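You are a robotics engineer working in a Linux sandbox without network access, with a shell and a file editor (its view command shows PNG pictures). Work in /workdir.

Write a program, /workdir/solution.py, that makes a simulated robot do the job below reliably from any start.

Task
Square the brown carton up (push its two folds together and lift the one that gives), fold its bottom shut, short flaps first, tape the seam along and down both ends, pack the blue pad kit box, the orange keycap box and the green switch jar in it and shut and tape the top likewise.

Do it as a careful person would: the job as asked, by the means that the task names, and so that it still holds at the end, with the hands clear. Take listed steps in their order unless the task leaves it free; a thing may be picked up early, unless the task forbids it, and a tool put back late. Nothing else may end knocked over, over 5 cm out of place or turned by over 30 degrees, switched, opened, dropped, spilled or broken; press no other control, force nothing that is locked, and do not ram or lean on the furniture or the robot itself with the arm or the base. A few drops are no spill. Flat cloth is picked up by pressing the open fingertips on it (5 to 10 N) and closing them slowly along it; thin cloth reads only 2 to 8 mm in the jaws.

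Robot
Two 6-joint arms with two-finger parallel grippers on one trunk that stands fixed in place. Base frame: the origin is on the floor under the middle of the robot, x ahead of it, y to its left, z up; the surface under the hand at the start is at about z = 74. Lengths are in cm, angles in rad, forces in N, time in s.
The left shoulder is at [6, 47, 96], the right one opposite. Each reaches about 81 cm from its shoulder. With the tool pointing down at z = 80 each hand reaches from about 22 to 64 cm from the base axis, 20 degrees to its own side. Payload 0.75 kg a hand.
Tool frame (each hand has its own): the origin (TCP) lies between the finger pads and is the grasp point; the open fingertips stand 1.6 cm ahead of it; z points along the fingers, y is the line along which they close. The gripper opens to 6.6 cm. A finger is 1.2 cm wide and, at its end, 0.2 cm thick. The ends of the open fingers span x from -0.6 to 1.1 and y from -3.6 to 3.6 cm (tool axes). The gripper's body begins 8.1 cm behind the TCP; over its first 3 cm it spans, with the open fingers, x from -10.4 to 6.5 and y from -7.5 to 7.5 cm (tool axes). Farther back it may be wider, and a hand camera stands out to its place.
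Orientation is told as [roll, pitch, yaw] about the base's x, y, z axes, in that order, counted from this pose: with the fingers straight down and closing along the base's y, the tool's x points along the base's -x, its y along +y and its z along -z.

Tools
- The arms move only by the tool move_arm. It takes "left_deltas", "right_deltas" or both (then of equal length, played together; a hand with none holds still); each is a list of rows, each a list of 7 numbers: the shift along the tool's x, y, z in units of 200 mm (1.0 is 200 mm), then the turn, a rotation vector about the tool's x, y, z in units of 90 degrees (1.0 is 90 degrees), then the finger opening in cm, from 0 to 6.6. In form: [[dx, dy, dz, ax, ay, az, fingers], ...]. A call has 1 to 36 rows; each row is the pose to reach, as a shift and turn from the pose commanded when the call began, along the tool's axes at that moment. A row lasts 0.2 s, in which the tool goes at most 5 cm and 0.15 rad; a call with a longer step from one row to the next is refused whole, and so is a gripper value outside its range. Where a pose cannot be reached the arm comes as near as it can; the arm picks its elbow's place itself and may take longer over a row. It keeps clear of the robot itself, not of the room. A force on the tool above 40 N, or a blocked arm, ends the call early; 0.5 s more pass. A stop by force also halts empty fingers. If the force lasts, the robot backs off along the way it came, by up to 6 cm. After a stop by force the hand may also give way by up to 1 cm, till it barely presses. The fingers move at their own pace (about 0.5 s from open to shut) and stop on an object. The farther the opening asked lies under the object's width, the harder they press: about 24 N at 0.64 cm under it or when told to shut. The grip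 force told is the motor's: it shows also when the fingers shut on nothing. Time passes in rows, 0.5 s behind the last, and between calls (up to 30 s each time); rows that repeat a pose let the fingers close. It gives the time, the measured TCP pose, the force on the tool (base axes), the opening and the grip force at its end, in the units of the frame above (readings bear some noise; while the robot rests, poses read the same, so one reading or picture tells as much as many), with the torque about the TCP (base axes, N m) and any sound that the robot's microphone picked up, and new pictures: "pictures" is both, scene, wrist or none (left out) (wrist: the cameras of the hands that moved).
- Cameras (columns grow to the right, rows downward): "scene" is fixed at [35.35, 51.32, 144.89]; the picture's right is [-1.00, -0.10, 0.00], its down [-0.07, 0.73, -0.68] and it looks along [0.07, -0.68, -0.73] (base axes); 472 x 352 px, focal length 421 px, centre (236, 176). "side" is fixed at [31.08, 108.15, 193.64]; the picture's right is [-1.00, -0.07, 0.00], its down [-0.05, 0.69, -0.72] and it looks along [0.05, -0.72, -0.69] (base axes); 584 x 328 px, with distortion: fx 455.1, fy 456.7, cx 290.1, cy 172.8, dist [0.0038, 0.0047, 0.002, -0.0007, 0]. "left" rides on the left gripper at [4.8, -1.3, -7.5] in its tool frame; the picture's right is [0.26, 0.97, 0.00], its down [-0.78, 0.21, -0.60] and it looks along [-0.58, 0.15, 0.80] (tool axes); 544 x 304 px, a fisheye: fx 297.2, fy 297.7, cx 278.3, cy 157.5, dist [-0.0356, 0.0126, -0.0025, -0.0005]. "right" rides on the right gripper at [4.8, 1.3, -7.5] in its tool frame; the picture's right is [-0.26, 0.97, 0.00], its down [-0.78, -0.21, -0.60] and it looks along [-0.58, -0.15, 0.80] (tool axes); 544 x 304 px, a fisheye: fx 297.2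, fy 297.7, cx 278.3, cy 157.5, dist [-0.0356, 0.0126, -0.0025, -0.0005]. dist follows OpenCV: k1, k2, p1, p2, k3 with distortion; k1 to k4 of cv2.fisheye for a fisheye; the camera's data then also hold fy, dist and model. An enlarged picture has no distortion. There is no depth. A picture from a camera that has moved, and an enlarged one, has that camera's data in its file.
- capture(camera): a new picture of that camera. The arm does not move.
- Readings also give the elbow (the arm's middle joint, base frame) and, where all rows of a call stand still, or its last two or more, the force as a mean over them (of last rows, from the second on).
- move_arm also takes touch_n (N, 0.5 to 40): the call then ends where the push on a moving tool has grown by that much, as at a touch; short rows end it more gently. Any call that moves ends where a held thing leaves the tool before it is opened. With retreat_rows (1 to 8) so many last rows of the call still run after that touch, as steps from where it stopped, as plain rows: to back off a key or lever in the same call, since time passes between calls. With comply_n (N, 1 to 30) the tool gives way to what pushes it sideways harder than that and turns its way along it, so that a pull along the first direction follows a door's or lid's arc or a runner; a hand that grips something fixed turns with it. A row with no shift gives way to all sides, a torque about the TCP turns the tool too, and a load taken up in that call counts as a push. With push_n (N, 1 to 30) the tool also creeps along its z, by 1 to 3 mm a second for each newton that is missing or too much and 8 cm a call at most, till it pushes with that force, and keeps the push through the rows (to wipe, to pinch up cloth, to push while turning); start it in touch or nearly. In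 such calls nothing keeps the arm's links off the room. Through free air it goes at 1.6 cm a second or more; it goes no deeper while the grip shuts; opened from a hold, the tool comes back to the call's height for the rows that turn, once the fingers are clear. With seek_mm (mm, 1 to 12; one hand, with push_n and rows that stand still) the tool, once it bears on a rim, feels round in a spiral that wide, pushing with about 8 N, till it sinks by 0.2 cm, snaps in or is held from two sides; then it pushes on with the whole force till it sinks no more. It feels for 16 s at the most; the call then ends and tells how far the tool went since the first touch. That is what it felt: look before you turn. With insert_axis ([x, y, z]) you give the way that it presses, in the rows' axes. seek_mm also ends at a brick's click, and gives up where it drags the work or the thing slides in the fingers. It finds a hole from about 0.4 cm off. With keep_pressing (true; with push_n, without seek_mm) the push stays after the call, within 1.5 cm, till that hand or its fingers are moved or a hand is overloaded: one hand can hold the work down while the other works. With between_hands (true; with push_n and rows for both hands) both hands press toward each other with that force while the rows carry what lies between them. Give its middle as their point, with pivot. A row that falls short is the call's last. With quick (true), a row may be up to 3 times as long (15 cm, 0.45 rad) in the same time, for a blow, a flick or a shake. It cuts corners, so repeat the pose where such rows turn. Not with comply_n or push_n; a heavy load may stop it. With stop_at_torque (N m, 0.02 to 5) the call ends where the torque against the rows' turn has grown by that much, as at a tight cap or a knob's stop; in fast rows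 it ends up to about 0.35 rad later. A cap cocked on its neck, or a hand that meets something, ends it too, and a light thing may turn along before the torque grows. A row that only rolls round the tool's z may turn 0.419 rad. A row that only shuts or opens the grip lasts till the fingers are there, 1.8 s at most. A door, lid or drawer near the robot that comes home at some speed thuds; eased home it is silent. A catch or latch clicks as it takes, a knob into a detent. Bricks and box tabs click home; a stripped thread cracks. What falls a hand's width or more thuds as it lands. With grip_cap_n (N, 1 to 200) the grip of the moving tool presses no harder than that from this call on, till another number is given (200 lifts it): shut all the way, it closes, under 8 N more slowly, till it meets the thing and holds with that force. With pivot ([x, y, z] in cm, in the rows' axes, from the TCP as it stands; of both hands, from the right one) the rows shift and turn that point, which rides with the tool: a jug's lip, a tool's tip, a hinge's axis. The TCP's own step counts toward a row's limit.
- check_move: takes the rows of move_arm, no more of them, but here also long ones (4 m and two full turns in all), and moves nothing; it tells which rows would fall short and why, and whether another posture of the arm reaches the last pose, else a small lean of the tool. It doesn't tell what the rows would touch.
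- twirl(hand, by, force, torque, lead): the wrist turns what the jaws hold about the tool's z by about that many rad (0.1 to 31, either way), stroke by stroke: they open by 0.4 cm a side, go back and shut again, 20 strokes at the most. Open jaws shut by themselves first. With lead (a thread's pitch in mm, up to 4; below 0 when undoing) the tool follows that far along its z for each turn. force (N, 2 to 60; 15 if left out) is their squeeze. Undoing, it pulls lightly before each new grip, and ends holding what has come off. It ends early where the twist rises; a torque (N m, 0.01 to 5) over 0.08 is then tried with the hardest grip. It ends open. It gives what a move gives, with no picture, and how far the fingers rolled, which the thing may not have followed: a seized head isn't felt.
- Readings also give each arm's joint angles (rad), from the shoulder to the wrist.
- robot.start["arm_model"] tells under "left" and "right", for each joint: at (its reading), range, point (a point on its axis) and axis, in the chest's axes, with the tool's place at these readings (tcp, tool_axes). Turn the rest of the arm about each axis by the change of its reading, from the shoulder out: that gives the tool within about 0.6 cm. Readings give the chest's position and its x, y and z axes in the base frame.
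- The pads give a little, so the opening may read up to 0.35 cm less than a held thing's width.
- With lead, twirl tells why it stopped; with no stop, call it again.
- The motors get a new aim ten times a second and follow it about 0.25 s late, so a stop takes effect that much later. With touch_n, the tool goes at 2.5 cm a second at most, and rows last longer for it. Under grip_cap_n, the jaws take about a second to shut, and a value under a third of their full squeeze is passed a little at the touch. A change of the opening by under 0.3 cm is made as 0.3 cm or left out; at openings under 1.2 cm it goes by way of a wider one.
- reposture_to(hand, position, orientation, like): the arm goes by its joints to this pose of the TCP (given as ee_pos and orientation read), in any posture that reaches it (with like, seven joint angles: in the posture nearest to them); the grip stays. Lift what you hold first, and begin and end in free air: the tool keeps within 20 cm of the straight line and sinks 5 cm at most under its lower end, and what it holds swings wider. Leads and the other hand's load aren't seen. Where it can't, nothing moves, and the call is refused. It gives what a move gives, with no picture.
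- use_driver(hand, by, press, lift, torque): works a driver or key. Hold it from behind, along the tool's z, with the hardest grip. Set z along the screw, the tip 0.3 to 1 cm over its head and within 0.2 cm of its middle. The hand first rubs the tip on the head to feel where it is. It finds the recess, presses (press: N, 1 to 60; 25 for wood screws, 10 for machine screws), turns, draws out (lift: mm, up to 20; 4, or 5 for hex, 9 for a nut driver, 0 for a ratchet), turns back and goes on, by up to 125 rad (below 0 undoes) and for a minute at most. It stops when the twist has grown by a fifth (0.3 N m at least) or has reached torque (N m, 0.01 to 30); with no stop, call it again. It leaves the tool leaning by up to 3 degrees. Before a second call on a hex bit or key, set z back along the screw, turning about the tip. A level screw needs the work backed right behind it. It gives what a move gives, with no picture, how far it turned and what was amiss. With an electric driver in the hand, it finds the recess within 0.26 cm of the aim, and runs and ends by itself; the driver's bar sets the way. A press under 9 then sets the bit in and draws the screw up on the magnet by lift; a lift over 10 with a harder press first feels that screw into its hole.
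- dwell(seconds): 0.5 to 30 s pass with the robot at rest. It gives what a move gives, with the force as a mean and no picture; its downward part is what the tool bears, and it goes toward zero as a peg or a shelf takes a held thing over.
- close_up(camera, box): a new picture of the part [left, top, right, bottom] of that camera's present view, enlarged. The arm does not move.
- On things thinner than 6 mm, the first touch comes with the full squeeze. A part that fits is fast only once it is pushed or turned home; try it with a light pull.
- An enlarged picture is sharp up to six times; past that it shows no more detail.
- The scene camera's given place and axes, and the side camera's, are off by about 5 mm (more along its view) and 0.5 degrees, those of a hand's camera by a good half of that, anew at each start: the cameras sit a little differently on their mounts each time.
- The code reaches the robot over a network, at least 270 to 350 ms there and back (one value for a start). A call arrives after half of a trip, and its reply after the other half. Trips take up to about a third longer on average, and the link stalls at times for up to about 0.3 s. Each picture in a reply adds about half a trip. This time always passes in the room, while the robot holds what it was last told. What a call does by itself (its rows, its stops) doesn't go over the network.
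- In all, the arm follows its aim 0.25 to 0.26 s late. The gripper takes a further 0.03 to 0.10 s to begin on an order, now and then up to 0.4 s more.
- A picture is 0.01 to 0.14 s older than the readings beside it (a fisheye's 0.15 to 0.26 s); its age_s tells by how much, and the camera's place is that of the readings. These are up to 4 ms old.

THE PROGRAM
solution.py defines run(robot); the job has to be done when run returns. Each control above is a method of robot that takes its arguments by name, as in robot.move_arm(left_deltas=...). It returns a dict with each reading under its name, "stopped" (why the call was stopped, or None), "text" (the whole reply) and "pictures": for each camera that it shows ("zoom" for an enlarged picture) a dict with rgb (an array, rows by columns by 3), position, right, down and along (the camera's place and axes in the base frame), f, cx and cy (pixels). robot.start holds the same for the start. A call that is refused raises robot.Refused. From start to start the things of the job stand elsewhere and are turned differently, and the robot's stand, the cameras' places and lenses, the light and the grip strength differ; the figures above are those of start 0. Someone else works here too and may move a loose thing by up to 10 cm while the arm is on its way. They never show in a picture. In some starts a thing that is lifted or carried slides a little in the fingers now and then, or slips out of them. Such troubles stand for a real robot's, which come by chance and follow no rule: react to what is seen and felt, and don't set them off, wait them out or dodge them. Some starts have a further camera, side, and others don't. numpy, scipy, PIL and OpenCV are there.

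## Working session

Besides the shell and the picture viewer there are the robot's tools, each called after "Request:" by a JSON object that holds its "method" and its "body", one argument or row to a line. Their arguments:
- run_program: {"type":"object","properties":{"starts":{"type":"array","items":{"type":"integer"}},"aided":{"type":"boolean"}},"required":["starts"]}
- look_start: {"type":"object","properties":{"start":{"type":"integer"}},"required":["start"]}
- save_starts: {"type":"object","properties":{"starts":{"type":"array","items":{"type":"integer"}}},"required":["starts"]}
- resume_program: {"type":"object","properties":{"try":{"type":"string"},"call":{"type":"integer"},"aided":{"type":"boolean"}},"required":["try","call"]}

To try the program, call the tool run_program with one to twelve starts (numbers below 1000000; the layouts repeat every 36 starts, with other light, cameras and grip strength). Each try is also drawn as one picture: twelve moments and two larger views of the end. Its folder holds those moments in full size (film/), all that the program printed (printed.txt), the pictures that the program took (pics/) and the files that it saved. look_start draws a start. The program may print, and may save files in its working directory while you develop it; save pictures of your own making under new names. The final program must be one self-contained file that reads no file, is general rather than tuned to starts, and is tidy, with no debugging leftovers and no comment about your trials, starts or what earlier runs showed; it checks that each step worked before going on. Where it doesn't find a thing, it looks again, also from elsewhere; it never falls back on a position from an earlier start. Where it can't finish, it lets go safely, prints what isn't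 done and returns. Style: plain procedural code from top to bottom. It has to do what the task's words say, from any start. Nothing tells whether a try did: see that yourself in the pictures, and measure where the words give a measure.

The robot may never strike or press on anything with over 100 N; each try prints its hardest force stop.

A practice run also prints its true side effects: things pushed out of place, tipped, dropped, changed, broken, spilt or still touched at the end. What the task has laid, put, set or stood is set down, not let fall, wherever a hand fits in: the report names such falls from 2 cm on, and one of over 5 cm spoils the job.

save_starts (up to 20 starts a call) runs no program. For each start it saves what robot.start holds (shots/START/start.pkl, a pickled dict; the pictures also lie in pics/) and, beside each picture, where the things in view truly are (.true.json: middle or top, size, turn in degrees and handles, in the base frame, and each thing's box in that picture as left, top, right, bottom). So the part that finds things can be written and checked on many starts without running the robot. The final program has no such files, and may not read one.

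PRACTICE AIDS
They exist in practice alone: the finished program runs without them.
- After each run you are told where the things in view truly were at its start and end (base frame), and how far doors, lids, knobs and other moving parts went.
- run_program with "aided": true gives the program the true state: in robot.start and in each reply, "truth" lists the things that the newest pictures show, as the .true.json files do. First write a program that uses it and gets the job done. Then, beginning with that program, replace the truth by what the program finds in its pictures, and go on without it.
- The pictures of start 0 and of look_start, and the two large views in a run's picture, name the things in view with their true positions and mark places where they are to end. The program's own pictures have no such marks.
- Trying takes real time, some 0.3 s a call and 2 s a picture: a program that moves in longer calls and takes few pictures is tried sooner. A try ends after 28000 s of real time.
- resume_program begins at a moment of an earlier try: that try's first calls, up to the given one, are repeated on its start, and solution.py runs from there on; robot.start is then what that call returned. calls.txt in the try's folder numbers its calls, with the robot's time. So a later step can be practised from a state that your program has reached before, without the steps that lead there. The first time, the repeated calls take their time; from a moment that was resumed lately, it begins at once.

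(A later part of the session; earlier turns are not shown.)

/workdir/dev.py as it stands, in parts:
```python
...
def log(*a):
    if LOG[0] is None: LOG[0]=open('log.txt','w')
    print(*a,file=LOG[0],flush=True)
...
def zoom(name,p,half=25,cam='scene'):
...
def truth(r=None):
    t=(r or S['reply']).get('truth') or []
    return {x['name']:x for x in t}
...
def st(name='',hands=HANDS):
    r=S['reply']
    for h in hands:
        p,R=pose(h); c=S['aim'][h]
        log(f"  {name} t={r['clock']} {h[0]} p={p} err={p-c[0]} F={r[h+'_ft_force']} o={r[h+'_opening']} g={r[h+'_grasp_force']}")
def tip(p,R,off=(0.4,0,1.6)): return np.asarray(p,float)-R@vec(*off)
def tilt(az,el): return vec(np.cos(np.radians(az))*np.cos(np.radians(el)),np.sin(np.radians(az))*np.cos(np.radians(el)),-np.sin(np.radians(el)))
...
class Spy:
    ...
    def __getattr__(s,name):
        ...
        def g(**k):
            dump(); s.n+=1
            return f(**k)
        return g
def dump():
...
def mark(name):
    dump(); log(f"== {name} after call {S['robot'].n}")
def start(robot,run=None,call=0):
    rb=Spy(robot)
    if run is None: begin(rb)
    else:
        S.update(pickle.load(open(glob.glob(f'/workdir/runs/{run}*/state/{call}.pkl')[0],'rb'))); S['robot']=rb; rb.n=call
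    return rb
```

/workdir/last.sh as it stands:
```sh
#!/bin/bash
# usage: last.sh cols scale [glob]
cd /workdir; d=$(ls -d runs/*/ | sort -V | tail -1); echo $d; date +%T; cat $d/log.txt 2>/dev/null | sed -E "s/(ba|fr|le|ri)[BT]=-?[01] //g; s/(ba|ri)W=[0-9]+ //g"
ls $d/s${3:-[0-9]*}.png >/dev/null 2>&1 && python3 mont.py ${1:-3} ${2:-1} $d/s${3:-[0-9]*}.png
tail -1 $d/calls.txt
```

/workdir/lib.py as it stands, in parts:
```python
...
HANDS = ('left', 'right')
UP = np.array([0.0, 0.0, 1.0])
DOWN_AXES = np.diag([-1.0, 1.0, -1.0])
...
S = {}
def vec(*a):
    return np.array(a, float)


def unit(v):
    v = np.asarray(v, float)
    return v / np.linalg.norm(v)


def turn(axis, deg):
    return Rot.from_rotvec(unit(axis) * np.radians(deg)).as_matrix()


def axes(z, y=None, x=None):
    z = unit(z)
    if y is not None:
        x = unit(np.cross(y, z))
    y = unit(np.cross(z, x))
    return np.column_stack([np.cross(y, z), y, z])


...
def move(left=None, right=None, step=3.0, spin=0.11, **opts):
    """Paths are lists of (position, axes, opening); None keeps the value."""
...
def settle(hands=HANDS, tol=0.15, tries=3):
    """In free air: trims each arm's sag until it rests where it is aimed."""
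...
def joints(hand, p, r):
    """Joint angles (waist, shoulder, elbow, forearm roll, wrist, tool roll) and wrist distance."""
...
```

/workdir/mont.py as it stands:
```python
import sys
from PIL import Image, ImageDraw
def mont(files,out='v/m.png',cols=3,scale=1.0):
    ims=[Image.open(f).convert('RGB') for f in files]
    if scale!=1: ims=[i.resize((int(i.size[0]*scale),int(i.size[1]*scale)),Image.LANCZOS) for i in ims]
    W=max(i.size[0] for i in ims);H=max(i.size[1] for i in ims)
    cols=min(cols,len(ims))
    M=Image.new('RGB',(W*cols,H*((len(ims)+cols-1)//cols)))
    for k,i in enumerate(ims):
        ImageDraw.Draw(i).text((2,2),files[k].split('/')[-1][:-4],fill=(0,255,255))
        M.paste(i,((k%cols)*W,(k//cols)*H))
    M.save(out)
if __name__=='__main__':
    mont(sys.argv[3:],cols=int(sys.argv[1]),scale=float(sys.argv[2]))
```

Request:
{"method": "resume_program", "body": {
  "try": "015_start6",
  "call": 28,
  "aided": true
}}

```text
start 6: the program ran to its end; ended at 128 s after 42 calls; force stops 1, the hardest at 40 N; side effects: none; picture: runs/016_start6/film.png
truly, at the start (base frame, cm): brown carton middle [47.3, -4.0, 74.2], turned -90.0 degrees; blue pad kit box middle [37.4, 24.0, 75.9], turned 142.0 degrees; brown carton inside top [42.8, -4.0, 81.8], turned -90.0 degrees; orange keycap box middle [49.8, 21.0, 75.3], turned -90.0 degrees; green switch jar middle [60.3, 19.0, 76.2], turned -90.0 degrees; brown carton front bottom flap middle [38.4, -4.0, 74.2], turned to 0.0 degrees (shut 90.0, open 0.0); brown carton left bottom flap middle [38.8, -0.5, 74.8], turned to 0.0 degrees (shut 90.0, open 0.0); brown carton back bottom flap middle [38.4, -19.0, 75.1], turned to 0.0 degrees (shut 90.0, open 0.0); brown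 carton left wall middle [47.3, -0.5, 74.8], turned to 2.0 degrees (shut 90.0, open 0.0); brown carton right bottom flap middle [38.8, -22.5, 74.4], turned to -0.0 degrees (shut 90.0, open 0.0); brown carton back wall middle [47.3, -19.0, 75.1], turned to 178.0 degrees (shut 90.0, open 0.0); brown carton right wall middle [47.3, -22.5, 74.4], turned to 2.0 degrees (shut 90.0, open 0.0); brown carton left top flap middle [55.8, -0.5, 74.8], turned to 0.0 degrees (shut 90.0, open 0.0); brown carton front top flap middle [56.2, -4.0, 74.2], turned to 0.0 degrees (shut 90.0, open 0.0); brown carton back top flap middle [56.2, -19.0, 75.1], turned to 0.0 degrees (shut 90.0, open 0.0); green plug middle [48.4, 48.5, 74.5], turned -90.0 degrees
truly, at the end (base frame, cm): brown carton middle [38.4, 4.4, 74.2], turned -88.0 degrees; blue pad kit box middle [37.8, 27.7, 75.9], turned 165.0 degrees; brown carton inside top [33.9, 4.2, 81.8], turned -88.0 degrees; orange keycap box middle [50.8, 28.2, 75.3], turned -91.0 degrees; green switch jar middle [60.3, 19.0, 76.2], turned -90.0 degrees; brown carton right wall middle [38.8, -6.5, 81.9], turned to 92.2 degrees (shut 90.0, open 0.0); brown carton right top flap middle [47.2, -6.2, 81.9], turned to -0.0 degrees (shut 90.0, open 0.0); brown carton back wall middle [38.4, 4.9, 89.5], turned to 87.8 degrees (shut 90.0, open 0.0); brown carton right bottom flap middle [30.3, -6.8, 81.9], turned to -0.0 degrees (shut 90.0, open 0.0); brown carton left wall middle [38.0, 15.8, 81.9], turned to 92.2 degrees (shut 90.0, open 0.0); brown carton back top flap middle [47.3, 5.2, 89.5], turned to 0.0 degrees (shut 90.0, open 0.0); brown carton back bottom flap middle [29.5, 4.7, 89.5], turned to 0.0 degrees (shut 90.0, open 0.0);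 brown carton left bottom flap middle [29.5, 15.6, 81.9], turned to -0.0 degrees (shut 90.0, open 0.0); brown carton left top flap middle [46.5, 16.0, 81.9], turned to 1.3 degrees (shut 90.0, open 0.0); brown carton front top flap middle [47.3, 4.7, 74.2], turned to 0.1 degrees (shut 90.0, open 0.0); brown carton front bottom flap middle [29.5, 4.1, 74.2], turned to 0.0 degrees (shut 90.0, open 0.0)
truly, parts that move: brown carton front bottom flap turns from 90 (shut) to 0 (open) degrees: 0 at the start, 0 to 0 on the way, 0 at the end; brown carton left bottom flap turns from 90 (shut) to 0 (open) degrees: 0 at the start, 0 to 0 on the way, -0 at the end; brown carton back bottom flap turns from 90 (shut) to 0 (open) degrees: 0 at the start, 0 to 0 on the way, 0 at the end; brown carton left wall turns from 90 (shut) to 0 (open) degrees: 2 at the start, 2 to 135 on the way, 92.2 at the end; brown carton right bottom flap turns from 90 (shut) to 0 (open) degrees: -0 at the start, -0 to -0 on the way, -0 at the end; brown carton back wall turns from 90 (shut) to 0 (open) degrees: 178 at the start, 45 to 178 on the way, 87.8 at the end; brown carton right wall turns from 90 (shut) to 0 (open) degrees: 2 at the start, 2 to 135 on the way, 92.2 at the end; brown carton left top flap turns from 90 (shut) to 0 (open) degrees: 0 at the start, 0 to 1.9 on the way, 1.3 at the end
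STOP 105.1 stopped in row 31 (right hand): the force on the tool passed its limit at 40 N (the readings are fro
```

```bash
cd /workdir && ./last.sh 4 0.6 | cut -c1-170
```

```text
runs/016_start6/
18:15:37
lean: C[38.4, -5.9, 74.3] y-88.0 t0 leW=70 
84: C[38.4, -5.9, 74.3] y-88.0 t1 leW=84 
  84 t=43.5 l p=[39.13  6.27 75.73] err=[0.85 0.27 0.76] F=[2.0, 0.2, 6.4] o=0.0 g=22.6
  84 t=43.5 r p=[ 39.59 -20.15  90.38] err=[ 0.4  -0.37  0.15] F=[-5.9, -6.5, 0.3] o=1.29 g=0.1
== 84 after call 33
  88 t=45.5 l p=[39.13  6.27 75.73] err=[0.85 0.27 0.76] F=[1.8, -1.8, 5.5] o=0.0 g=22.8
  88 t=45.5 r p=[ 39.6  -18.83  90.34] err=[ 0.45 -0.09  0.54] F=[-5.1, -5.3, 3.9] o=1.29 g=0.3
left gone: C[38.4, -5.9, 74.2] y-88.0 t0 leW=89 
== left gone after call 36
130: C[37.9, 3.6, 74.2] y-89.0 t0 leW=38 
  130 t=53.0 r p=[38.98 -8.79 86.58] err=[ 0.18 -0.01  0.08] F=[-5.0, -5.4, 1.2] o=1.29 g=0.1
back: C[37.9, 3.6, 74.2] y-89.0 t0 leW=38 
  back t=57.8 r p=[ 39.2  -18.42  90.02] err=[ 0.06 -0.01 -0.29] F=[6.4, 5.3, -1.6] o=1.29 g=0.0
free: C[37.9, 3.6, 74.2] y-89.0 t0 leW=38 gun[49.3, -42.0, 76.9] y-10.0 t0 h[[39.8, -42.1, 76.9]]
later: C[37.9, 3.6, 74.2] y-89.0 t0 leW=38 gun[49.3, -42.0, 76.9] y-10.0 t0 h[[39.8, -42.1, 76.9]]
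again: C[38.3, 8.0, 74.3] y-90.0 t1 leW=72 
150: C[39.9, 7.0, 74.2] y-89.0 t0 leW=135 
  150 t=79.3 r p=[39.65  4.92 85.94] err=[1.33 0.85 3.43] F=[-6.7, -12.8, 20.5] o=1.37 g=2.3
back: C[38.4, 3.1, 74.2] y-88.0 t0 leW=93 
  back t=85.7 r p=[38.52 -8.74 90.32] err=[-0.03  0.18  0.01] F=[5.7, 6.0, 1.8] o=1.33 g=0.6
free: C[38.4, 3.1, 74.2] y-88.0 t0 leW=87 
later: C[38.4, 3.1, 74.2] y-88.0 t0 leW=86 
again: C[38.5, 3.1, 74.2] y-88.0 t0 leW=92 
165: C[40.6, 8.4, 74.2] y-88.0 t0 leT=2 leW=135 
  165 t=105.1 r p=[41.15  6.21 85.88] err=[0. 0. 0.] F=[6.4, 7.4, 1.4] o=1.41 g=3.6
back: C[38.4, 4.4, 74.2] y-88.0 t0 leW=92 
  back t=114.9 r p=[39.42 -9.35 91.08] err=[0.18 0.06 0.77] F=[8.3, 7.0, -1.7] o=1.29 g=0.0
free: C[38.4, 4.4, 74.2] y-88.0 t0 leW=92 
later: C[38.4, 4.4, 74.2] y-88.0 t0 leW=92 
again: C[38.4, 4.4, 74.2] y-88.0 t0 leW=92 
70 127.3 s close_up
```

View /workdir/v/m.png

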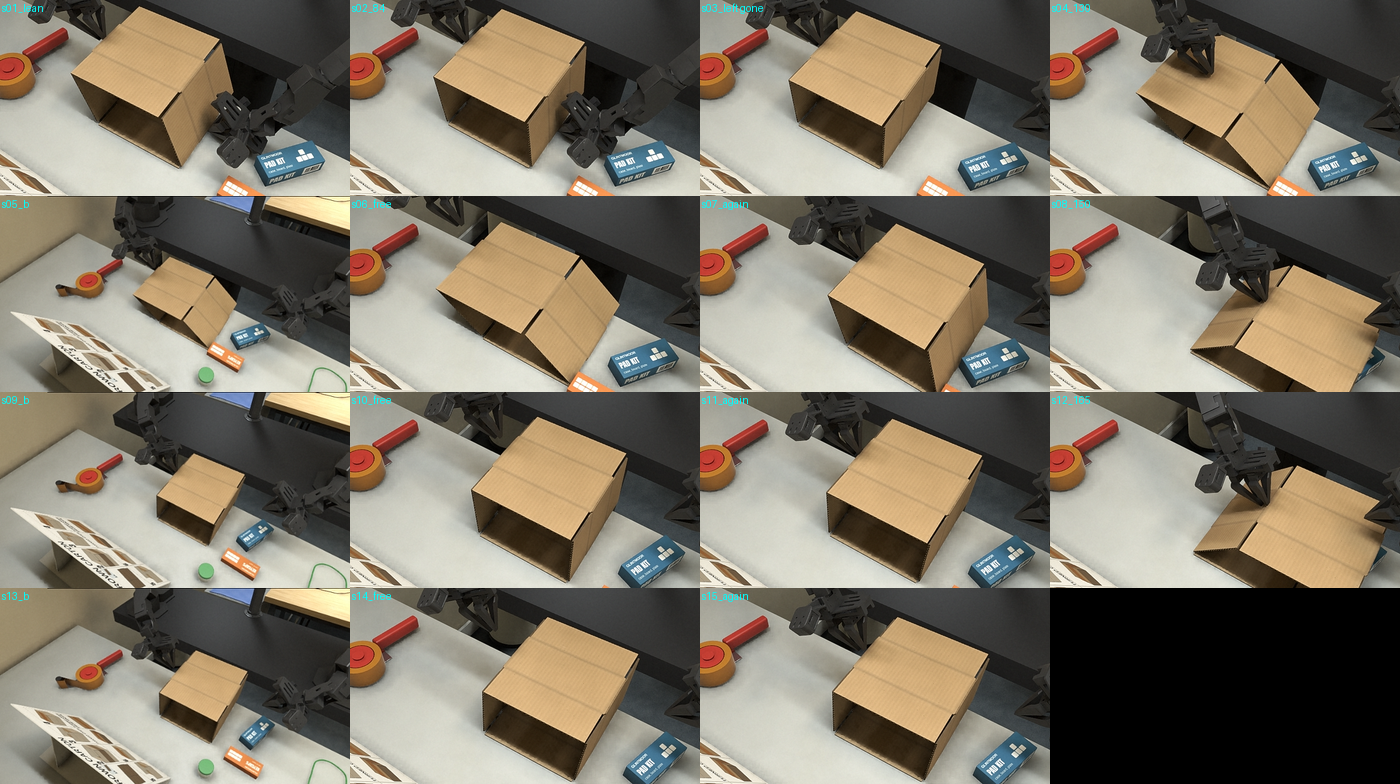

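```bash
cd /workdir
cat >> dev.py <<'E'
def allT(cams=('side','scene')):
    T={}
    for c in cams:
        try: T.update(truth(S['robot'].capture(camera=c)))
        except Exception as e: pass
    return T
def boxT(T):
    """centre, u (left->right wall), n (front->back), w (towards top flaps)"""
    g=lambda n:T.get('brown carton '+n)
    us=[s*vec(*g(n)['axis']) for n,s in (('front bottom flap',-1),('front top flap',1),('back bottom flap',1),('back top flap',-1)) if g(n)]
    ws=[-vec(*g(n)['axis']) for n in ('left wall','back wall','right wall') if g(n)]
    u=unit(np.sum(us,0)); w=unit(ws[0]); n=np.cross(u,w)
    if 'brown carton' in T: c=vec(*T['brown carton']['centre'])+7.68*n
    else: c=vec(*g('back wall')['centre'])-7.68*n
    return c,u,n,w
def trb(name='',T=None):
    T=T or allT(); c,u,n,w=boxT(T); s=f"{name}: c={c} u={u} w={w} "
    for k,t in sorted(T.items()):
        if 'now' in t and ('flap' in k or 'left wall' in k):
            x=k.split()[2:]; s+=f"{x[0][:2]}{x[1][0].upper()}={t['now']:.0f} "
    log(s); return c,u,n,w
E
cat > solution.py <<'E'
import sys; sys.path.insert(0,'/workdir')
from dev import *
def run(robot):
    robot=start(robot,'016',69)
    Z=lambda n: zoom(n,(38,2,84),26,'side')
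    T=allT(); log({k:v.get('axis') for k,v in T.items()})
    c,u,n,w=trb('start',T)
    ax=-u   # about +y
    def hand(side,d,c,ang,cone=35,g=4.0):
        out=side*ax
        rad=turn(ax,ang)@UP
        z=-(np.cos(np.radians(cone))*out+np.sin(np.radians(cone))*rad)
        R=axes(z,x=-rad)
        return (tip(c+(11.35+d)*out,R,(0,0,1.6)),R,g)
    both=lambda d,c,ang:dict(left=hand(1,d,c,ang),right=hand(-1,d,c,ang))
    move(**both(5,c+8*UP,-25)); move(**both(2,c,-25)); settle(); st('near'); Z('near')
    move(**both(-1.2,c,-25),step=0.7); st('squeeze'); trb('squeeze')
    path=[both(-1.2,c+UP*h,a) for h,a in ((3,-25),(6,-15),(8,0),(8.5,20),(8.5,40),(7.5,55),(6.5,65))]
    for i in (0,3):
        move(left=[p['left'] for p in path[i:i+3+(i>0)]],right=[p['right'] for p in path[i:i+3+(i>0)]],step=1.5,spin=0.08); st('turn'); trb('turn'); Z('turn')
    move(**both(-1.2,c+UP*4.9,65),step=0.7); st('down'); trb('down')
    move(**both(4,c+UP*4.9,65),step=1); trb('free'); Z('free')
    mark('standing')
E
```

```text
(no output)
```

Request:
{"method": "resume_program", "body": {
  "try": "016_start6",
  "call": 69,
  "aided": true
}}

```text
start 6: the program ran to its end; ended at 157 s after 27 calls; force stops 1, the hardest at 40 N; side effects: carton back is still touched; picture: runs/017_start6/film.png
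truly, at the start (base frame, cm): brown carton middle [47.3, -4.0, 74.2], turned -90.0 degrees; blue pad kit box middle [37.4, 24.0, 75.9], turned 142.0 degrees; brown carton inside top [42.8, -4.0, 81.8], turned -90.0 degrees; orange keycap box middle [49.8, 21.0, 75.3], turned -90.0 degrees; green switch jar middle [60.3, 19.0, 76.2], turned -90.0 degrees; brown carton front bottom flap middle [38.4, -4.0, 74.2], turned to 0.0 degrees (shut 90.0, open 0.0); brown carton left bottom flap middle [38.8, -0.5, 74.8], turned to 0.0 degrees (shut 90.0, open 0.0); brown carton back bottom flap middle [38.4, -19.0, 75.1], turned to 0.0 degrees (shut 90.0, open 0.0); brown carton left wall middle [47.3, -0.5, 74.8], turned to 2.0 degrees (shut 90.0, open 0.0); brown carton right bottom flap middle [38.8, -22.5, 74.4], turned to -0.0 degrees (shut 90.0, open 0.0); brown carton back wall middle [47.3, -19.0, 75.1], turned to 178.0 degrees (shut 90.0, open 0.0); brown carton right wall middle [47.3, -22.5, 74.4], turned to 2.0 degrees (shut 90.0, open 0.0); brown carton left top flap middle [55.8, -0.5, 74.8], turned to 0.0 degrees (shut 90.0, open 0.0); brown carton front top flap middle [56.2, -4.0, 74.2], turned to 0.0 degrees (shut 90.0, open 0.0); brown carton back top flap middle [56.2, -19.0, 75.1], turned to 0.0 degrees (shut 90.0, open 0.0); green plug middle [48.4, 48.5, 74.5], turned -90.0 degrees
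truly, at the end (base frame, cm): brown carton middle [37.5, 10.6, 74.2], turned -87.0 degrees; blue pad kit box middle [37.8, 27.7, 75.9], turned 165.0 degrees; orange keycap box middle [50.8, 28.4, 75.3], turned -91.0 degrees; green switch jar middle [60.3, 19.0, 76.2], turned -90.0 degrees; brown carton back wall middle [37.5, 10.4, 89.5], turned to 90.7 degrees (shut 90.0, open 0.0); brown carton left wall middle [36.9, 21.7, 81.9], turned to 89.3 degrees (shut 90.0, open 0.0); brown carton back bottom flap middle [28.6, 9.9, 89.5], turned to 0.0 degrees (shut 90.0, open 0.0); brown carton left bottom flap middle [28.4, 21.2, 81.9], turned to -0.0 degrees (shut 90.0, open 0.0); brown carton right wall middle [38.1, -0.7, 81.9], turned to 89.3 degrees (shut 90.0, open 0.0); brown carton back top flap middle [46.4, 10.9, 89.5], turned to 0.0 degrees (shut 90.0, open 0.0); brown carton left top flap middle [45.3, 22.0, 81.9], turned to 1.4 degrees (shut 90.0, open 0.0); brown carton right top flap middle [46.6, -0.2, 81.8], turned to -0.0 degrees (shut 90.0, open 0.0); brown carton right bottom flap middle [29.6, -1.1, 81.8], turned to -0.0 degrees (shut 90.0, open 0.0); brown carton front bottom flap middle [28.6, 10.1, 74.2], turned to 0.0 degrees (shut 90.0, open 0.0); brown carton front top flap middle [46.3, 11.1, 74.2], turned to 0.0 degrees (shut 90.0, open 0.0); red tape gun middle [49.3, -42.0, 76.9], turned -10.0 degrees
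truly, parts that move: brown carton front bottom flap turns from 90 (shut) to 0 (open) degrees: 0 at the start, 0 to 0 on the way, 0 at the end; brown carton left bottom flap turns from 90 (shut) to 0 (open) degrees: 0 at the start, 0 to 0 on the way, -0 at the end; brown carton back bottom flap turns from 90 (shut) to 0 (open) degrees: 0 at the start, 0 to 0 on the way, 0 at the end; brown carton left wall turns from 90 (shut) to 0 (open) degrees: 2 at the start, 2 to 135 on the way, 89.3 at the end; brown carton right bottom flap turns from 90 (shut) to 0 (open) degrees: -0 at the start, -0 to -0 on the way, -0 at the end; brown carton back wall turns from 90 (shut) to 0 (open) degrees: 178 at the start, 45 to 178 on the way, 90.7 at the end; brown carton right wall turns from 90 (shut) to 0 (open) degrees: 2 at the start, 2 to 135 on the way, 89.3 at the end; brown carton left top flap turns from 90 (shut) to 0 (open) degrees: 0 at the start, 0 to 1.9 on the way, 1.4 at the end
```

```bash
cd /workdir && ./last.sh 2 1 | cut -c1-400
```

```text
runs/017_start6/
18:20:56
{'brown carton': None, 'blue pad kit box': None, 'brown carton inside': None, 'orange keycap box': None, 'green switch jar': None, 'brown carton right wall': [-1.0, -0.03, 0.0], 'brown carton right top flap': [0.0, 0.04, 1.0], 'brown carton back wall': [-1.0, -0.03, 0.0], 'brown carton right bottom flap': [0.0, -0.04, -1.0], 'brown carton left wall': [-1.0, -0.03, 0.0], 'brown carton back top flap
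start: c=[38.4   4.4  81.88] u=[ 0.03 -1.    0.  ] w=[ 1.    0.03 -0.  ] leW=92 
  near t=137.1 l p=[36.77 18.76 86.94] err=[-0.8  -0.28  4.23] F=[-3.2, 2.1, 3.2] o=3.99 g=0.1
  near t=137.1 r p=[38.09 -9.81 85.41] err=[-0.36  0.46  2.7 ] F=[-3.4, -4.1, 1.8] o=3.99 g=0.0
  squeeze t=139.9 l p=[36.56 15.74 86.76] err=[-1.11 -0.1   4.05] F=[-4.2, 5.9, 2.7] o=3.99 g=0.1
  squeeze t=139.9 r p=[38.07 -7.12 85.3 ] err=[-0.29 -0.05  2.59] F=[-4.6, -6.1, 3.2] o=3.99 g=0.0
squeeze: c=[38.35  9.55 84.5 ] u=[ 0.12 -0.96  0.27] w=[ 0.99  0.12 -0.  ] leW=54 
  turn t=143.5 l p=[36.57 15.69 94.61] err=[-1.49 -0.17  3.81] F=[-6.8, 2.6, -0.4] o=3.99 g=0.0
  turn t=143.5 r p=[38.03 -6.87 93.5 ] err=[-0.71  0.19  2.7 ] F=[-7.1, -3.8, 0.6] o=3.99 g=0.1
turn: c=[37.5  10.5  81.88] u=[ 0.06 -1.    0.  ] w=[ 1.    0.06 -0.  ] leW=73 
  turn t=149.2 l p=[37.52 16.08 92.88] err=[-1.37  0.2   4.11] F=[-6.4, 1.6, 4.9] o=3.95 g=0.1
  turn t=149.2 r p=[38.74 -7.2  91.2 ] err=[-0.84 -0.17  2.43] F=[-9.1, -3.7, 2.8] o=3.99 g=0.1
turn: c=[37.5  10.5  81.88] u=[ 0.06 -1.    0.  ] w=[ 1.    0.06 -0.  ] leW=73 
  down t=152.1 l p=[37.65 15.63 92.61] err=[-1.24 -0.25  5.44] F=[-1.1, -2.5, 14.1] o=3.8 g=0.0
  down t=152.1 r p=[38.8  -7.18 89.67] err=[-0.78 -0.15  2.5 ] F=[-6.6, -3.3, 2.8] o=3.99 g=0.1
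down: c=[37.5  10.6  81.88] u=[ 0.06 -1.    0.  ] w=[ 1.    0.06 -0.  ] leW=70 
free: c=[37.5  10.6  81.88] u=[ 0.06 -1.    0.  ] w=[ 1.    0.06 -0.  ] leW=89 
== standing after call 96
96 156.2 s close_up
```

View /workdir/v/m.png

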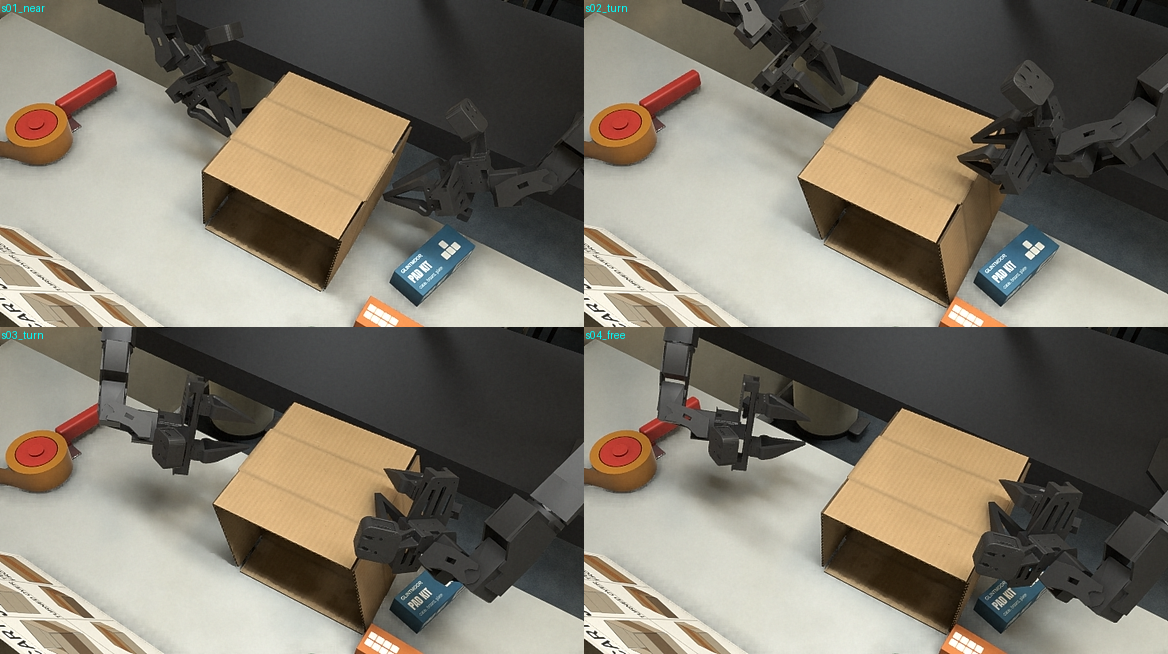

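```bash
cd /workdir && python3 - <<'E'
import pickle,glob,numpy as np
from lib import *
np.set_printoptions(precision=3,suppress=True,linewidth=200)
for run,ks in (('016',(34,36,50,58,60,69)),('017',range(69,80))):
  for k in ks:
    s=pickle.load(open(glob.glob(f'runs/{run}*/state/{k}.pkl')[0],'rb')); r=s['reply']
    for h in HANDS:
        print(run,k,h[0],r['clock'],'meas',np.array(r[h+'_ee_pos']),'aim',s['aim'][h][0],'cmd',s['cmd'][h][0],'q',np.array(r[h+'_joint angles']),'bias',s['bias'][h][[0,1,2,4]])
s=pickle.load(open(glob.glob(f'runs/017*/state/73.pkl')[0],'rb')); print(s['reply']['text'])
E
```

```text
016 34 l 45.5 meas [39.13  6.27 75.73] aim [37.58  26.186 91.17 ] cmd [37.687 26.243 92.234] q [ 0.698  0.726  0.     1.785  1.484  0.52  -0.564] bias [ 0.003 -0.026 -0.004 -0.005]
016 34 r 45.5 meas [ 39.6  -18.83  90.34] aim [ 39.149 -18.738  89.802] cmd [ 39.753 -18.259  90.703] q [0.492 0.243 0.    1.892 0.635 0.855 0.063] bias [-0.002 -0.011 -0.016  0.005]
016 36 l 48.3 meas [37.62 26.13 91.47] aim [37.58  26.186 91.17 ] cmd [37.687 26.243 92.234] q [ 0.232  0.094  0.     2.173  0.977  0.909 -0.389] bias [ 0.003 -0.026 -0.004 -0.005]
016 36 r 48.3 meas [ 39.64 -18.7   90.35] aim [38.801 -8.779 86.501] cmd [39.295 -8.16  87.468] q [0.494 0.244 0.    1.892 0.639 0.85  0.063] bias [-0.002 -0.011 -0.016  0.005]
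016 50 l 85.7 meas [37.47 26.28 91.62] aim [37.58  26.186 91.17 ] cmd [37.687 26.243 92.234] q [ 0.229  0.086  0.     2.176  0.97   0.913 -0.38 ] bias [ 0.003 -0.026 -0.004 -0.005]
016 50 r 85.7 meas [38.52 -8.74 90.32] aim [38.545 -8.92  90.311] cmd [38.95  -8.944 91.461] q [0.707 0.389 0.    1.663 0.567 0.834 0.339] bias [-0.002 -0.011 -0.016  0.005]
016 58 l 97.3 meas [37.47 26.29 91.65] aim [37.58  26.186 91.17 ] cmd [37.687 26.243 92.234] q [ 0.229  0.084  0.     2.176  0.97   0.913 -0.38 ] bias [ 0.003 -0.026 -0.004 -0.005]
016 58 r 97.3 meas [39.36 -9.11 90.35] aim [38.732  5.066 78.893] cmd [39.058  5.764 79.967] q [0.691 0.396 0.    1.649 0.564 0.841 0.319] bias [-0.002 -0.011 -0.016  0.005]
016 60 l 105.1 meas [37.47 26.3  91.66] aim [37.58  26.186 91.17 ] cmd [37.687 26.243 92.234] q [ 0.229  0.084  0.     2.176  0.969  0.913 -0.379] bias [ 0.003 -0.026 -0.004 -0.005]
016 60 r 105.1 meas [41.15  6.21 85.88] aim [39.192 -8.108 90.254] cmd [39.58  -8.146 91.421] q [0.881 0.801 0.    1.129 0.52  0.742 0.553] bias [-0.002 -0.011 -0.016  0.005]
016 69 l 127.0 meas [37.43 26.31 91.62] aim [37.58  26.186 91.17 ] cmd [37.687 26.243 92.234] q [ 0.229  0.084  0.     2.178  0.97   0.911 -0.38 ] bias [ 0.003 -0.026 -0.004 -0.005]
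016 69 r 127.0 meas [39.49 -7.79 91.25] aim [39.23  -7.915 90.011] cmd [39.697 -7.922 91.196] q [0.712 0.403 0.    1.609 0.553 0.843 0.361] bias [-0.002 -0.011 -0.016  0.005]
017 69 l 127.0 meas [37.43 26.31 91.62] aim [37.58  26.186 91.17 ] cmd [37.687 26.243 92.234] q [ 0.229  0.084  0.     2.178  0.97   0.911 -0.38 ] bias [ 0.003 -0.026 -0.004 -0.005]
017 69 r 127.0 meas [39.49 -7.79 91.25] aim [39.23  -7.915 90.011] cmd [39.697 -7.922 91.196] q [0.712 0.403 0.    1.609 0.553 0.843 0.361] bias [-0.002 -0.011 -0.016  0.005]
017 70 l 127.0 meas [37.43 26.31 91.62] aim [37.58  26.186 91.17 ] cmd [37.687 26.243 92.234] q [ 0.229  0.084  0.     2.178  0.97   0.911 -0.38 ] bias [ 0.003 -0.026 -0.004 -0.005]
017 70 r 127.0 meas [39.49 -7.79 91.25] aim [39.23  -7.915 90.011] cmd [39.697 -7.922 91.196] q [0.712 0.403 0.    1.609 0.553 0.843 0.361] bias [-0.002 -0.011 -0.016  0.005]
017 71 l 127.0 meas [37.43 26.31 91.62] aim [37.483 22.041 90.712] cmd [37.423 21.996 91.294] q [ 0.229  0.084  0.     2.178  0.97   0.911 -0.38 ] bias [ 0.003 -0.026 -0.004 -0.005]
017 71 r 127.0 meas [39.49 -7.79 91.25] aim [ 38.542 -13.264  90.712] cmd [ 38.921 -13.254  91.243] q [0.712 0.403 0.    1.609 0.553 0.843 0.361] bias [-0.002 -0.011 -0.016  0.005]
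017 72 l 132.5 meas [37.35 21.89 91.02] aim [37.573 19.042 82.712] cmd [38.025 18.54  83.727] q [ 0.332  0.106  0.     2.374  1.695  0.75  -2.878] bias [ 0.003 -0.026 -0.004 -0.005]
017 72 r 132.5 meas [ 38.84 -13.09  92.04] aim [ 38.452 -10.266  82.712] cmd [39.062 -9.564 83.702] q [ 0.546  0.229  0.     2.159  1.761  0.653 -2.782] bias [-0.002 -0.011 -0.016  0.005]
017 73 l 133.8 meas [37.45 20.72 87.19] aim [37.573 19.042 82.712] cmd [37.878 17.814 83.707] q [ 0.372  0.243  0.     2.372  1.866  0.752 -3.058] bias [ 0.017 -0.013 -0.018  0.009]
017 73 r 133.8 meas [ 39.03 -10.96  86.81] aim [ 38.452 -10.266  82.712] cmd [38.709 -8.807 83.611] q [ 0.597  0.401  0.     2.131  1.998  0.667 -3.035] bias [ 0.011  0.002 -0.03   0.017]
017 74 l 134.8 meas [37.41 19.95 87.2 ] aim [37.573 19.042 82.712] cmd [37.663 17.117 83.648] q [ 0.386  0.258  0.     2.356  1.871  0.766 -3.063] bias [ 0.03   0.001 -0.03   0.022]
017 74 r 134.8 meas [ 38.72 -10.23  86.65] aim [ 38.452 -10.266  82.712] cmd [38.182 -8.427 83.035] q [ 0.609  0.417  0.     2.119  2.009  0.682 -3.044] bias [ 0.024  0.016 -0.033  0.016]
017 75 l 135.9 meas [37.21 19.22 87.16] aim [37.573 19.042 82.712] cmd [37.178 16.721 83.328] q [ 0.401  0.272  0.     2.342  1.868  0.777 -3.06 ] bias [ 0.04   0.014 -0.031  0.036]
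017 75 r 135.9 meas [38.24 -9.75 86.15] aim [ 38.452 -10.266  82.712] cmd [38.127 -8.577 82.331] q [ 0.625  0.431  0.     2.117  2.021  0.684 -3.058] bias [ 0.024  0.029 -0.034  0.015]
017 76 l 137.1 meas [36.77 18.76 86.94] aim [37.573 19.042 82.712] cmd [37.178 16.721 83.328] q [ 0.414  0.281  0.     2.342  1.871  0.785 -3.06 ] bias [ 0.04   0.014 -0.031  0.036]
017 76 r 137.1 meas [38.09 -9.81 85.41] aim [ 38.452 -10.266  82.712] cmd [38.127 -8.577 82.331] q [ 0.627  0.445  0.     2.115  2.016  0.681 -3.054] bias [ 0.024  0.029 -0.034  0.015]
017 77 l 137.1 meas [36.77 18.76 86.94] aim [37.573 19.042 82.712] cmd [37.178 16.721 83.328] q [ 0.414  0.281  0.     2.342  1.871  0.785 -3.06 ] bias [ 0.04   0.014 -0.031  0.036]
017 77 r 137.1 meas [38.09 -9.81 85.41] aim [ 38.452 -10.266  82.712] cmd [38.127 -8.577 82.331] q [ 0.627  0.445  0.     2.115  2.016  0.681 -3.054] bias [ 0.024  0.029 -0.034  0.015]
017 78 l 137.1 meas [36.77 18.76 86.94] aim [37.669 15.844 82.712] cmd [37.073 13.473 83.286] q [ 0.414  0.281  0.     2.342  1.871  0.785 -3.06 ] bias [ 0.04   0.014 -0.031  0.036]
017 78 r 137.1 meas [38.09 -9.81 85.41] aim [38.356 -7.067 82.712] cmd [37.863 -5.343 82.312] q [ 0.627  0.445  0.     2.115  2.016  0.681 -3.054] bias [ 0.024  0.029 -0.034  0.015]
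017 79 l 139.9 meas [36.56 15.74 86.76] aim [37.669 15.844 82.712] cmd [37.073 13.473 83.286] q [ 0.508  0.309  0.     2.299  1.955  0.737 -3.058] bias [ 0.04   0.014 -0.031  0.036]
017 79 r 139.9 meas [38.07 -7.12 85.3 ] aim [38.356 -7.067 82.712] cmd [37.863 -5.343 82.312] q [ 0.689  0.475  0.     2.049  2.042  0.62  -3.023] bias [ 0.024  0.029 -0.034  0.015]
clock: 133.8
left_ee_pos: [37.45, 20.72, 87.19]
left_orientation: [0.672, -0.827, -2.077]
left_ft_force: [-4.4, 2.9, 4.1]
left_torque: [0.14, 0.07, 0.05]
left_opening: 3.99
left_grasp_force: 0.1
left_joint angles: [0.372, 0.243, 0.0, 2.372, 1.866, 0.752, -3.058]
left_elbow: [18.11, 42.3, 123.69]
left hand out of reach, approached as far as the arm can: row 2 (row 2: joint 6 at its end (1 is at the shoulder); short by 1.6 cm and 0.017 rad)
right_ee_pos: [39.03, -10.96, 86.81]
right_orientation: [-0.73, -0.843, 2.178]
right_ft_force: [-4.9, -3.5, 3.7]
right_torque: [-0.15, 0.05, -0.03]
right_opening: 3.99
right_grasp_force: 0.0
right_joint angles: [0.597, 0.401, 0.0, 2.131, 1.998, 0.667, -3.035]
right_elbow: [20.21, -37.29, 121.29]
left joints allow a turn about the tool's z of: [0.0, -6.109]
right joints allow a turn about the tool's z of: [6.109, 0.0]
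chest position: [-0.01, 0.0, 96.0]
chest axes: [[1.0, 0.0, 0.0], [0.0, 1.0, 0.0], [0.0, 0.0, 1.0]]
stops so far: 1, the hardest at 40 N
```

```bash
cd /workdir
python3 - <<'E'
s=open('dev.py').read()
s+='''
import lib
LO=vec(-3.05,-1.815,.035,-3.05,-1.83,-3.05); HI=vec(3.05,1.22,3.1,3.05,2.2,3.05)
_lead=lib.lead
WARN=set()
def lead2(h,p,r):
    q,d=joints(h,p,r)
    bad=[i for i in range(6) if q[i]<LO[i]+.05 or q[i]>HI[i]-.05]+(['far'] if d>59.8 else [])+(['sing'] if q[4]<0.12 else [])
    key=(h,tuple(bad),S['robot'].n)
    if bad and key not in WARN: WARN.add(key); log('  LIMIT',h,bad,p,q,round(d,1))
    return _lead(h,p,r)
lib.lead=lead2
'''
s=s.replace("""            return f(**k)
""","""            r=f(**k)
            for l in (r.get('text') or '').split('\\n'):
                if 'out of reach' in l or 'sound' in l.lower() or 'heard' in l or 'left the' in l: log('  TEXT',s.n,l[:200])
            if r.get('stopped'): log('  STOPPED',s.n,r['stopped'][:110])
            return r
""")
open('dev.py','w').write(s)
E
cat > solution.py <<'E'
import sys; sys.path.insert(0,'/workdir')
from dev import *
def run(robot):
    robot=start(robot,'016',69)
    Z=lambda n: zoom(n,(34,0,88),26,'side')
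    c,u,n,w=trb('start')
    move(left=(vec(35,32,100),axes(tilt(-60,60),x=(-1,0,0)),0))
    R=axes(w,x=u)
    edge=c+7.68*n-12.75*w
    move(right=[(vec(34,-14,100),DOWN_AXES,5),(edge-4*w+3*UP,R,5),(edge-3.5*w,R)]); settle(['right']); st('front',['right']); Z('front')
    move(right=(edge+9.3*w,R),step=1.5); st('in',['right']); trb('in'); Z('in')
    move(right=[(None,None,0)]*3); st('grip',['right']); trb('grip')
    p0=edge+9.3*w; c0=c+0.8*w
    def carry(cn,M): return (cn+M@(p0-c0),M@R)
    path=[carry(c0+2*UP,np.eye(3))]+[carry(c0+h*UP,turn(-u,a)) for h,a in ((6,15),(8.5,35),(9,55),(8.5,75),(7.5,90))]
    move(right=path[:3],step=2); trb('mid'); Z('mid')
    move(right=path[3:],step=2); trb('up'); Z('up'); st('up',['right'])
    M=turn(UP,180-np.degrees(np.arctan2(u[1],u[0]))-360)
    goal=vec(38,-6,74+12.75)
    move(right=[carry(c0+7.5*UP+(goal+2.5*UP-c0-7.5*UP)*t,turn(UP,-92*t)@turn(-u,90)) for t in (.5,1)],step=2); trb('yaw')
    move(right=carry(goal-0.3*UP,turn(UP,-92)@turn(-u,90)),step=0.7); trb('down'); st('down',['right']); Z('down')
    move(right=[(None,None,3)]*3)
    p,R=S['aim']['right']; move(right=(p+12*UP,R)); trb('free'); Z('free')
    mark('standing')
E
```

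```text
(no output)
```

Request:
{"method": "resume_program", "body": {
  "try": "016_start6",
  "call": 69,
  "aided": true
}}

```text
start 6: the program ran to its end; ended at 167 s after 36 calls; force stops 0; side effects: none; picture: runs/018_start6/film.png
truly, at the start (base frame, cm): brown carton middle [47.3, -4.0, 74.2], turned -90.0 degrees; blue pad kit box middle [37.4, 24.0, 75.9], turned 142.0 degrees; brown carton inside top [42.8, -4.0, 81.8], turned -90.0 degrees; orange keycap box middle [49.8, 21.0, 75.3], turned -90.0 degrees; green switch jar middle [60.3, 19.0, 76.2], turned -90.0 degrees; brown carton front bottom flap middle [38.4, -4.0, 74.2], turned to 0.0 degrees (shut 90.0, open 0.0); brown carton left bottom flap middle [38.8, -0.5, 74.8], turned to 0.0 degrees (shut 90.0, open 0.0); brown carton back bottom flap middle [38.4, -19.0, 75.1], turned to 0.0 degrees (shut 90.0, open 0.0); brown carton left wall middle [47.3, -0.5, 74.8], turned to 2.0 degrees (shut 90.0, open 0.0); brown carton right bottom flap middle [38.8, -22.5, 74.4], turned to -0.0 degrees (shut 90.0, open 0.0); brown carton back wall middle [47.3, -19.0, 75.1], turned to 178.0 degrees (shut 90.0, open 0.0); brown carton right wall middle [47.3, -22.5, 74.4], turned to 2.0 degrees (shut 90.0, open 0.0); brown carton left top flap middle [55.8, -0.5, 74.8], turned to 0.0 degrees (shut 90.0, open 0.0); brown carton front top flap middle [56.2, -4.0, 74.2], turned to 0.0 degrees (shut 90.0, open 0.0); brown carton back top flap middle [56.2, -19.0, 75.1], turned to 0.0 degrees (shut 90.0, open 0.0); green plug middle [48.4, 48.5, 74.5], turned -90.0 degrees
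truly, at the end (base frame, cm): brown carton middle [52.9, 2.5, 86.6], turned -179.0 degrees; blue pad kit box middle [37.8, 27.7, 75.9], turned 165.0 degrees; brown carton inside top [53.0, -5.2, 91.1], turned -179.0 degrees; orange keycap box middle [50.8, 28.2, 75.3], turned -91.0 degrees; green switch jar middle [60.3, 19.0, 76.2], turned -90.0 degrees; brown carton right bottom flap middle [41.5, -5.3, 95.1], turned to 0.1 degrees (shut 90.0, open 0.0); brown carton right wall middle [41.5, -5.3, 86.6], turned to 87.3 degrees (shut 90.0, open 0.0); brown carton back bottom flap middle [52.5, -12.9, 95.5], turned to -1.3 degrees (shut 90.0, open 0.0); brown carton back wall middle [52.5, -12.9, 86.6], turned to 92.7 degrees (shut 90.0, open 0.0); brown carton right top flap middle [41.6, -5.3, 78.2], turned to 0.9 degrees (shut 90.0, open 0.0); brown carton front bottom flap middle [52.9, 2.5, 95.5], turned to 0.0 degrees (shut 90.0, open 0.0); brown carton back top flap middle [52.5, -12.9, 77.8], turned to -0.2 degrees (shut 90.0, open 0.0); green plug middle [48.4, 48.5, 74.5], turned -90.0 degrees; green cable middle [38.8, 53.5, 74.3]; brown carton left bottom flap middle [63.9, -5.0, 95.1], turned to -0.1 degrees (shut 90.0, open 0.0); brown carton front top flap middle [52.9, 2.4, 77.8], turned to 1.2 degrees (shut 90.0, open 0.0)
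truly, parts that move: brown carton front bottom flap turns from 90 (shut) to 0 (open) degrees: 0 at the start, 0 to 0 on the way, 0 at the end; brown carton left bottom flap turns from 90 (shut) to 0 (open) degrees: 0 at the start, -0.1 to 0 on the way, -0.1 at the end; brown carton back bottom flap turns from 90 (shut) to 0 (open) degrees: 0 at the start, -6.8 to 1.5 on the way, -1.3 at the end; brown carton left wall turns from 90 (shut) to 0 (open) degrees: 2 at the start, 2 to 92.2 on the way, 89.5 at the end; brown carton right bottom flap turns from 90 (shut) to 0 (open) degrees: -0 at the start, -0 to 0.1 on the way, 0.1 at the end; brown carton back wall turns from 90 (shut) to 0 (open) degrees: 178 at the start, 87.8 to 178 on the way, 92.7 at the end; brown carton right wall turns from 90 (shut) to 0 (open) degrees: 2 at the start, 2 to 92.2 on the way, 87.3 at the end; brown carton left top flap turns from 90 (shut) to 0 (open) degrees: 0 at the start, 0 to 1.3 on the way, 1.3 at the end
```

```bash
cd /workdir && ./last.sh 3 0.8 | cut -c1-250
```

```text
runs/018_start6/
18:33:18
start: c=[38.4   4.4  81.88] u=[ 0.03 -1.    0.  ] w=[ 1.    0.03 -0.  ] leW=92 
  TEXT 74 right hand out of reach, approached as far as the arm can: row 1 (row 1: the arm would meet the robot's body; short by 1.1 cm and 0.035 rad)
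  TEXT 75 right hand out of reach, approached as far as the arm can: row 1 (row 1: the arm would meet the robot's body; short by 1.0 cm and 0.035 rad)
  TEXT 76 right hand out of reach, approached as far as the arm can: row 1 (row 1: the arm would meet the robot's body; short by 1.0 cm and 0.035 rad)
  front t=139.0 r p=[22.22  4.2  90.86] err=[0.06 0.29 1.3 ] F=[-1.4, -7.1, 7.0] o=5.02 g=0.0
  in t=142.7 r p=[34.72  4.26 91.  ] err=[-0.23 -0.04  1.44] F=[-2.1, -10.2, 3.9] o=5.02 g=0.2
in: c=[39.9   4.8  81.88] u=[ 0.06 -1.    0.  ] w=[ 1.    0.06 -0.  ] leW=92 
  grip t=145.9 r p=[34.74  4.43 90.88] err=[-0.21  0.13  1.32] F=[-1.8, -6.3, 3.0] o=0.27 g=29.4
grip: c=[39.78  5.43 83.17] u=[ 0.07 -1.   -0.05] w=[ 1.    0.07 -0.02] leW=91 
mid: c=[39.6   5.02 90.1 ] u=[ 0.06 -1.   -0.07] w=[ 0.82  0.09 -0.57] leW=90 
  LIMIT right ['far'] [43.05  4.54 98.77] [ 1.11  0.97  0.37 -0.53  1.5  -0.54] 60.4
  TEXT 90 right hand out of reach, approached as far as the arm can: row 6 (row 6: the arm is stretched; short by 0.9 cm and 0.087 rad)
up: c=[39.76  5.03 91.28] u=[ 0.02 -0.99 -0.1 ] w=[ 0.52  0.1  -0.85] leW=90 
  up t=152.8 r p=[43.62  3.93 99.81] err=[-3.26 -0.72  6.18] F=[-5.4, -6.8, -1.7] o=0.27 g=29.0
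  LIMIT right ['far'] [46.53  3.3  93.62] [ 0.89  1.1   0.21  0.    1.83 -0.61] 67.0
yaw: c=[40.1  -6.25 91.17] u=[-0.81  0.07 -0.59] w=[ 0.59  0.05 -0.8 ] baB=2 leW=89 
down: c=[41.01 -5.17 90.95] u=[-0.85  0.03 -0.53] w=[ 0.53  0.05 -0.84] baT=-6 leW=89 
  down t=160.9 r p=[ 37.71 -13.34  94.57] err=[-0.25  0.34  3.87] F=[-6.2, -8.3, 27.6] o=0.34 g=28.8
free: c=[53.05 -5.18 86.6 ] u=[-1.   -0.02  0.  ] w=[-0. -0. -1.] 
== standing after call 105
105 167.1 s close_up
```

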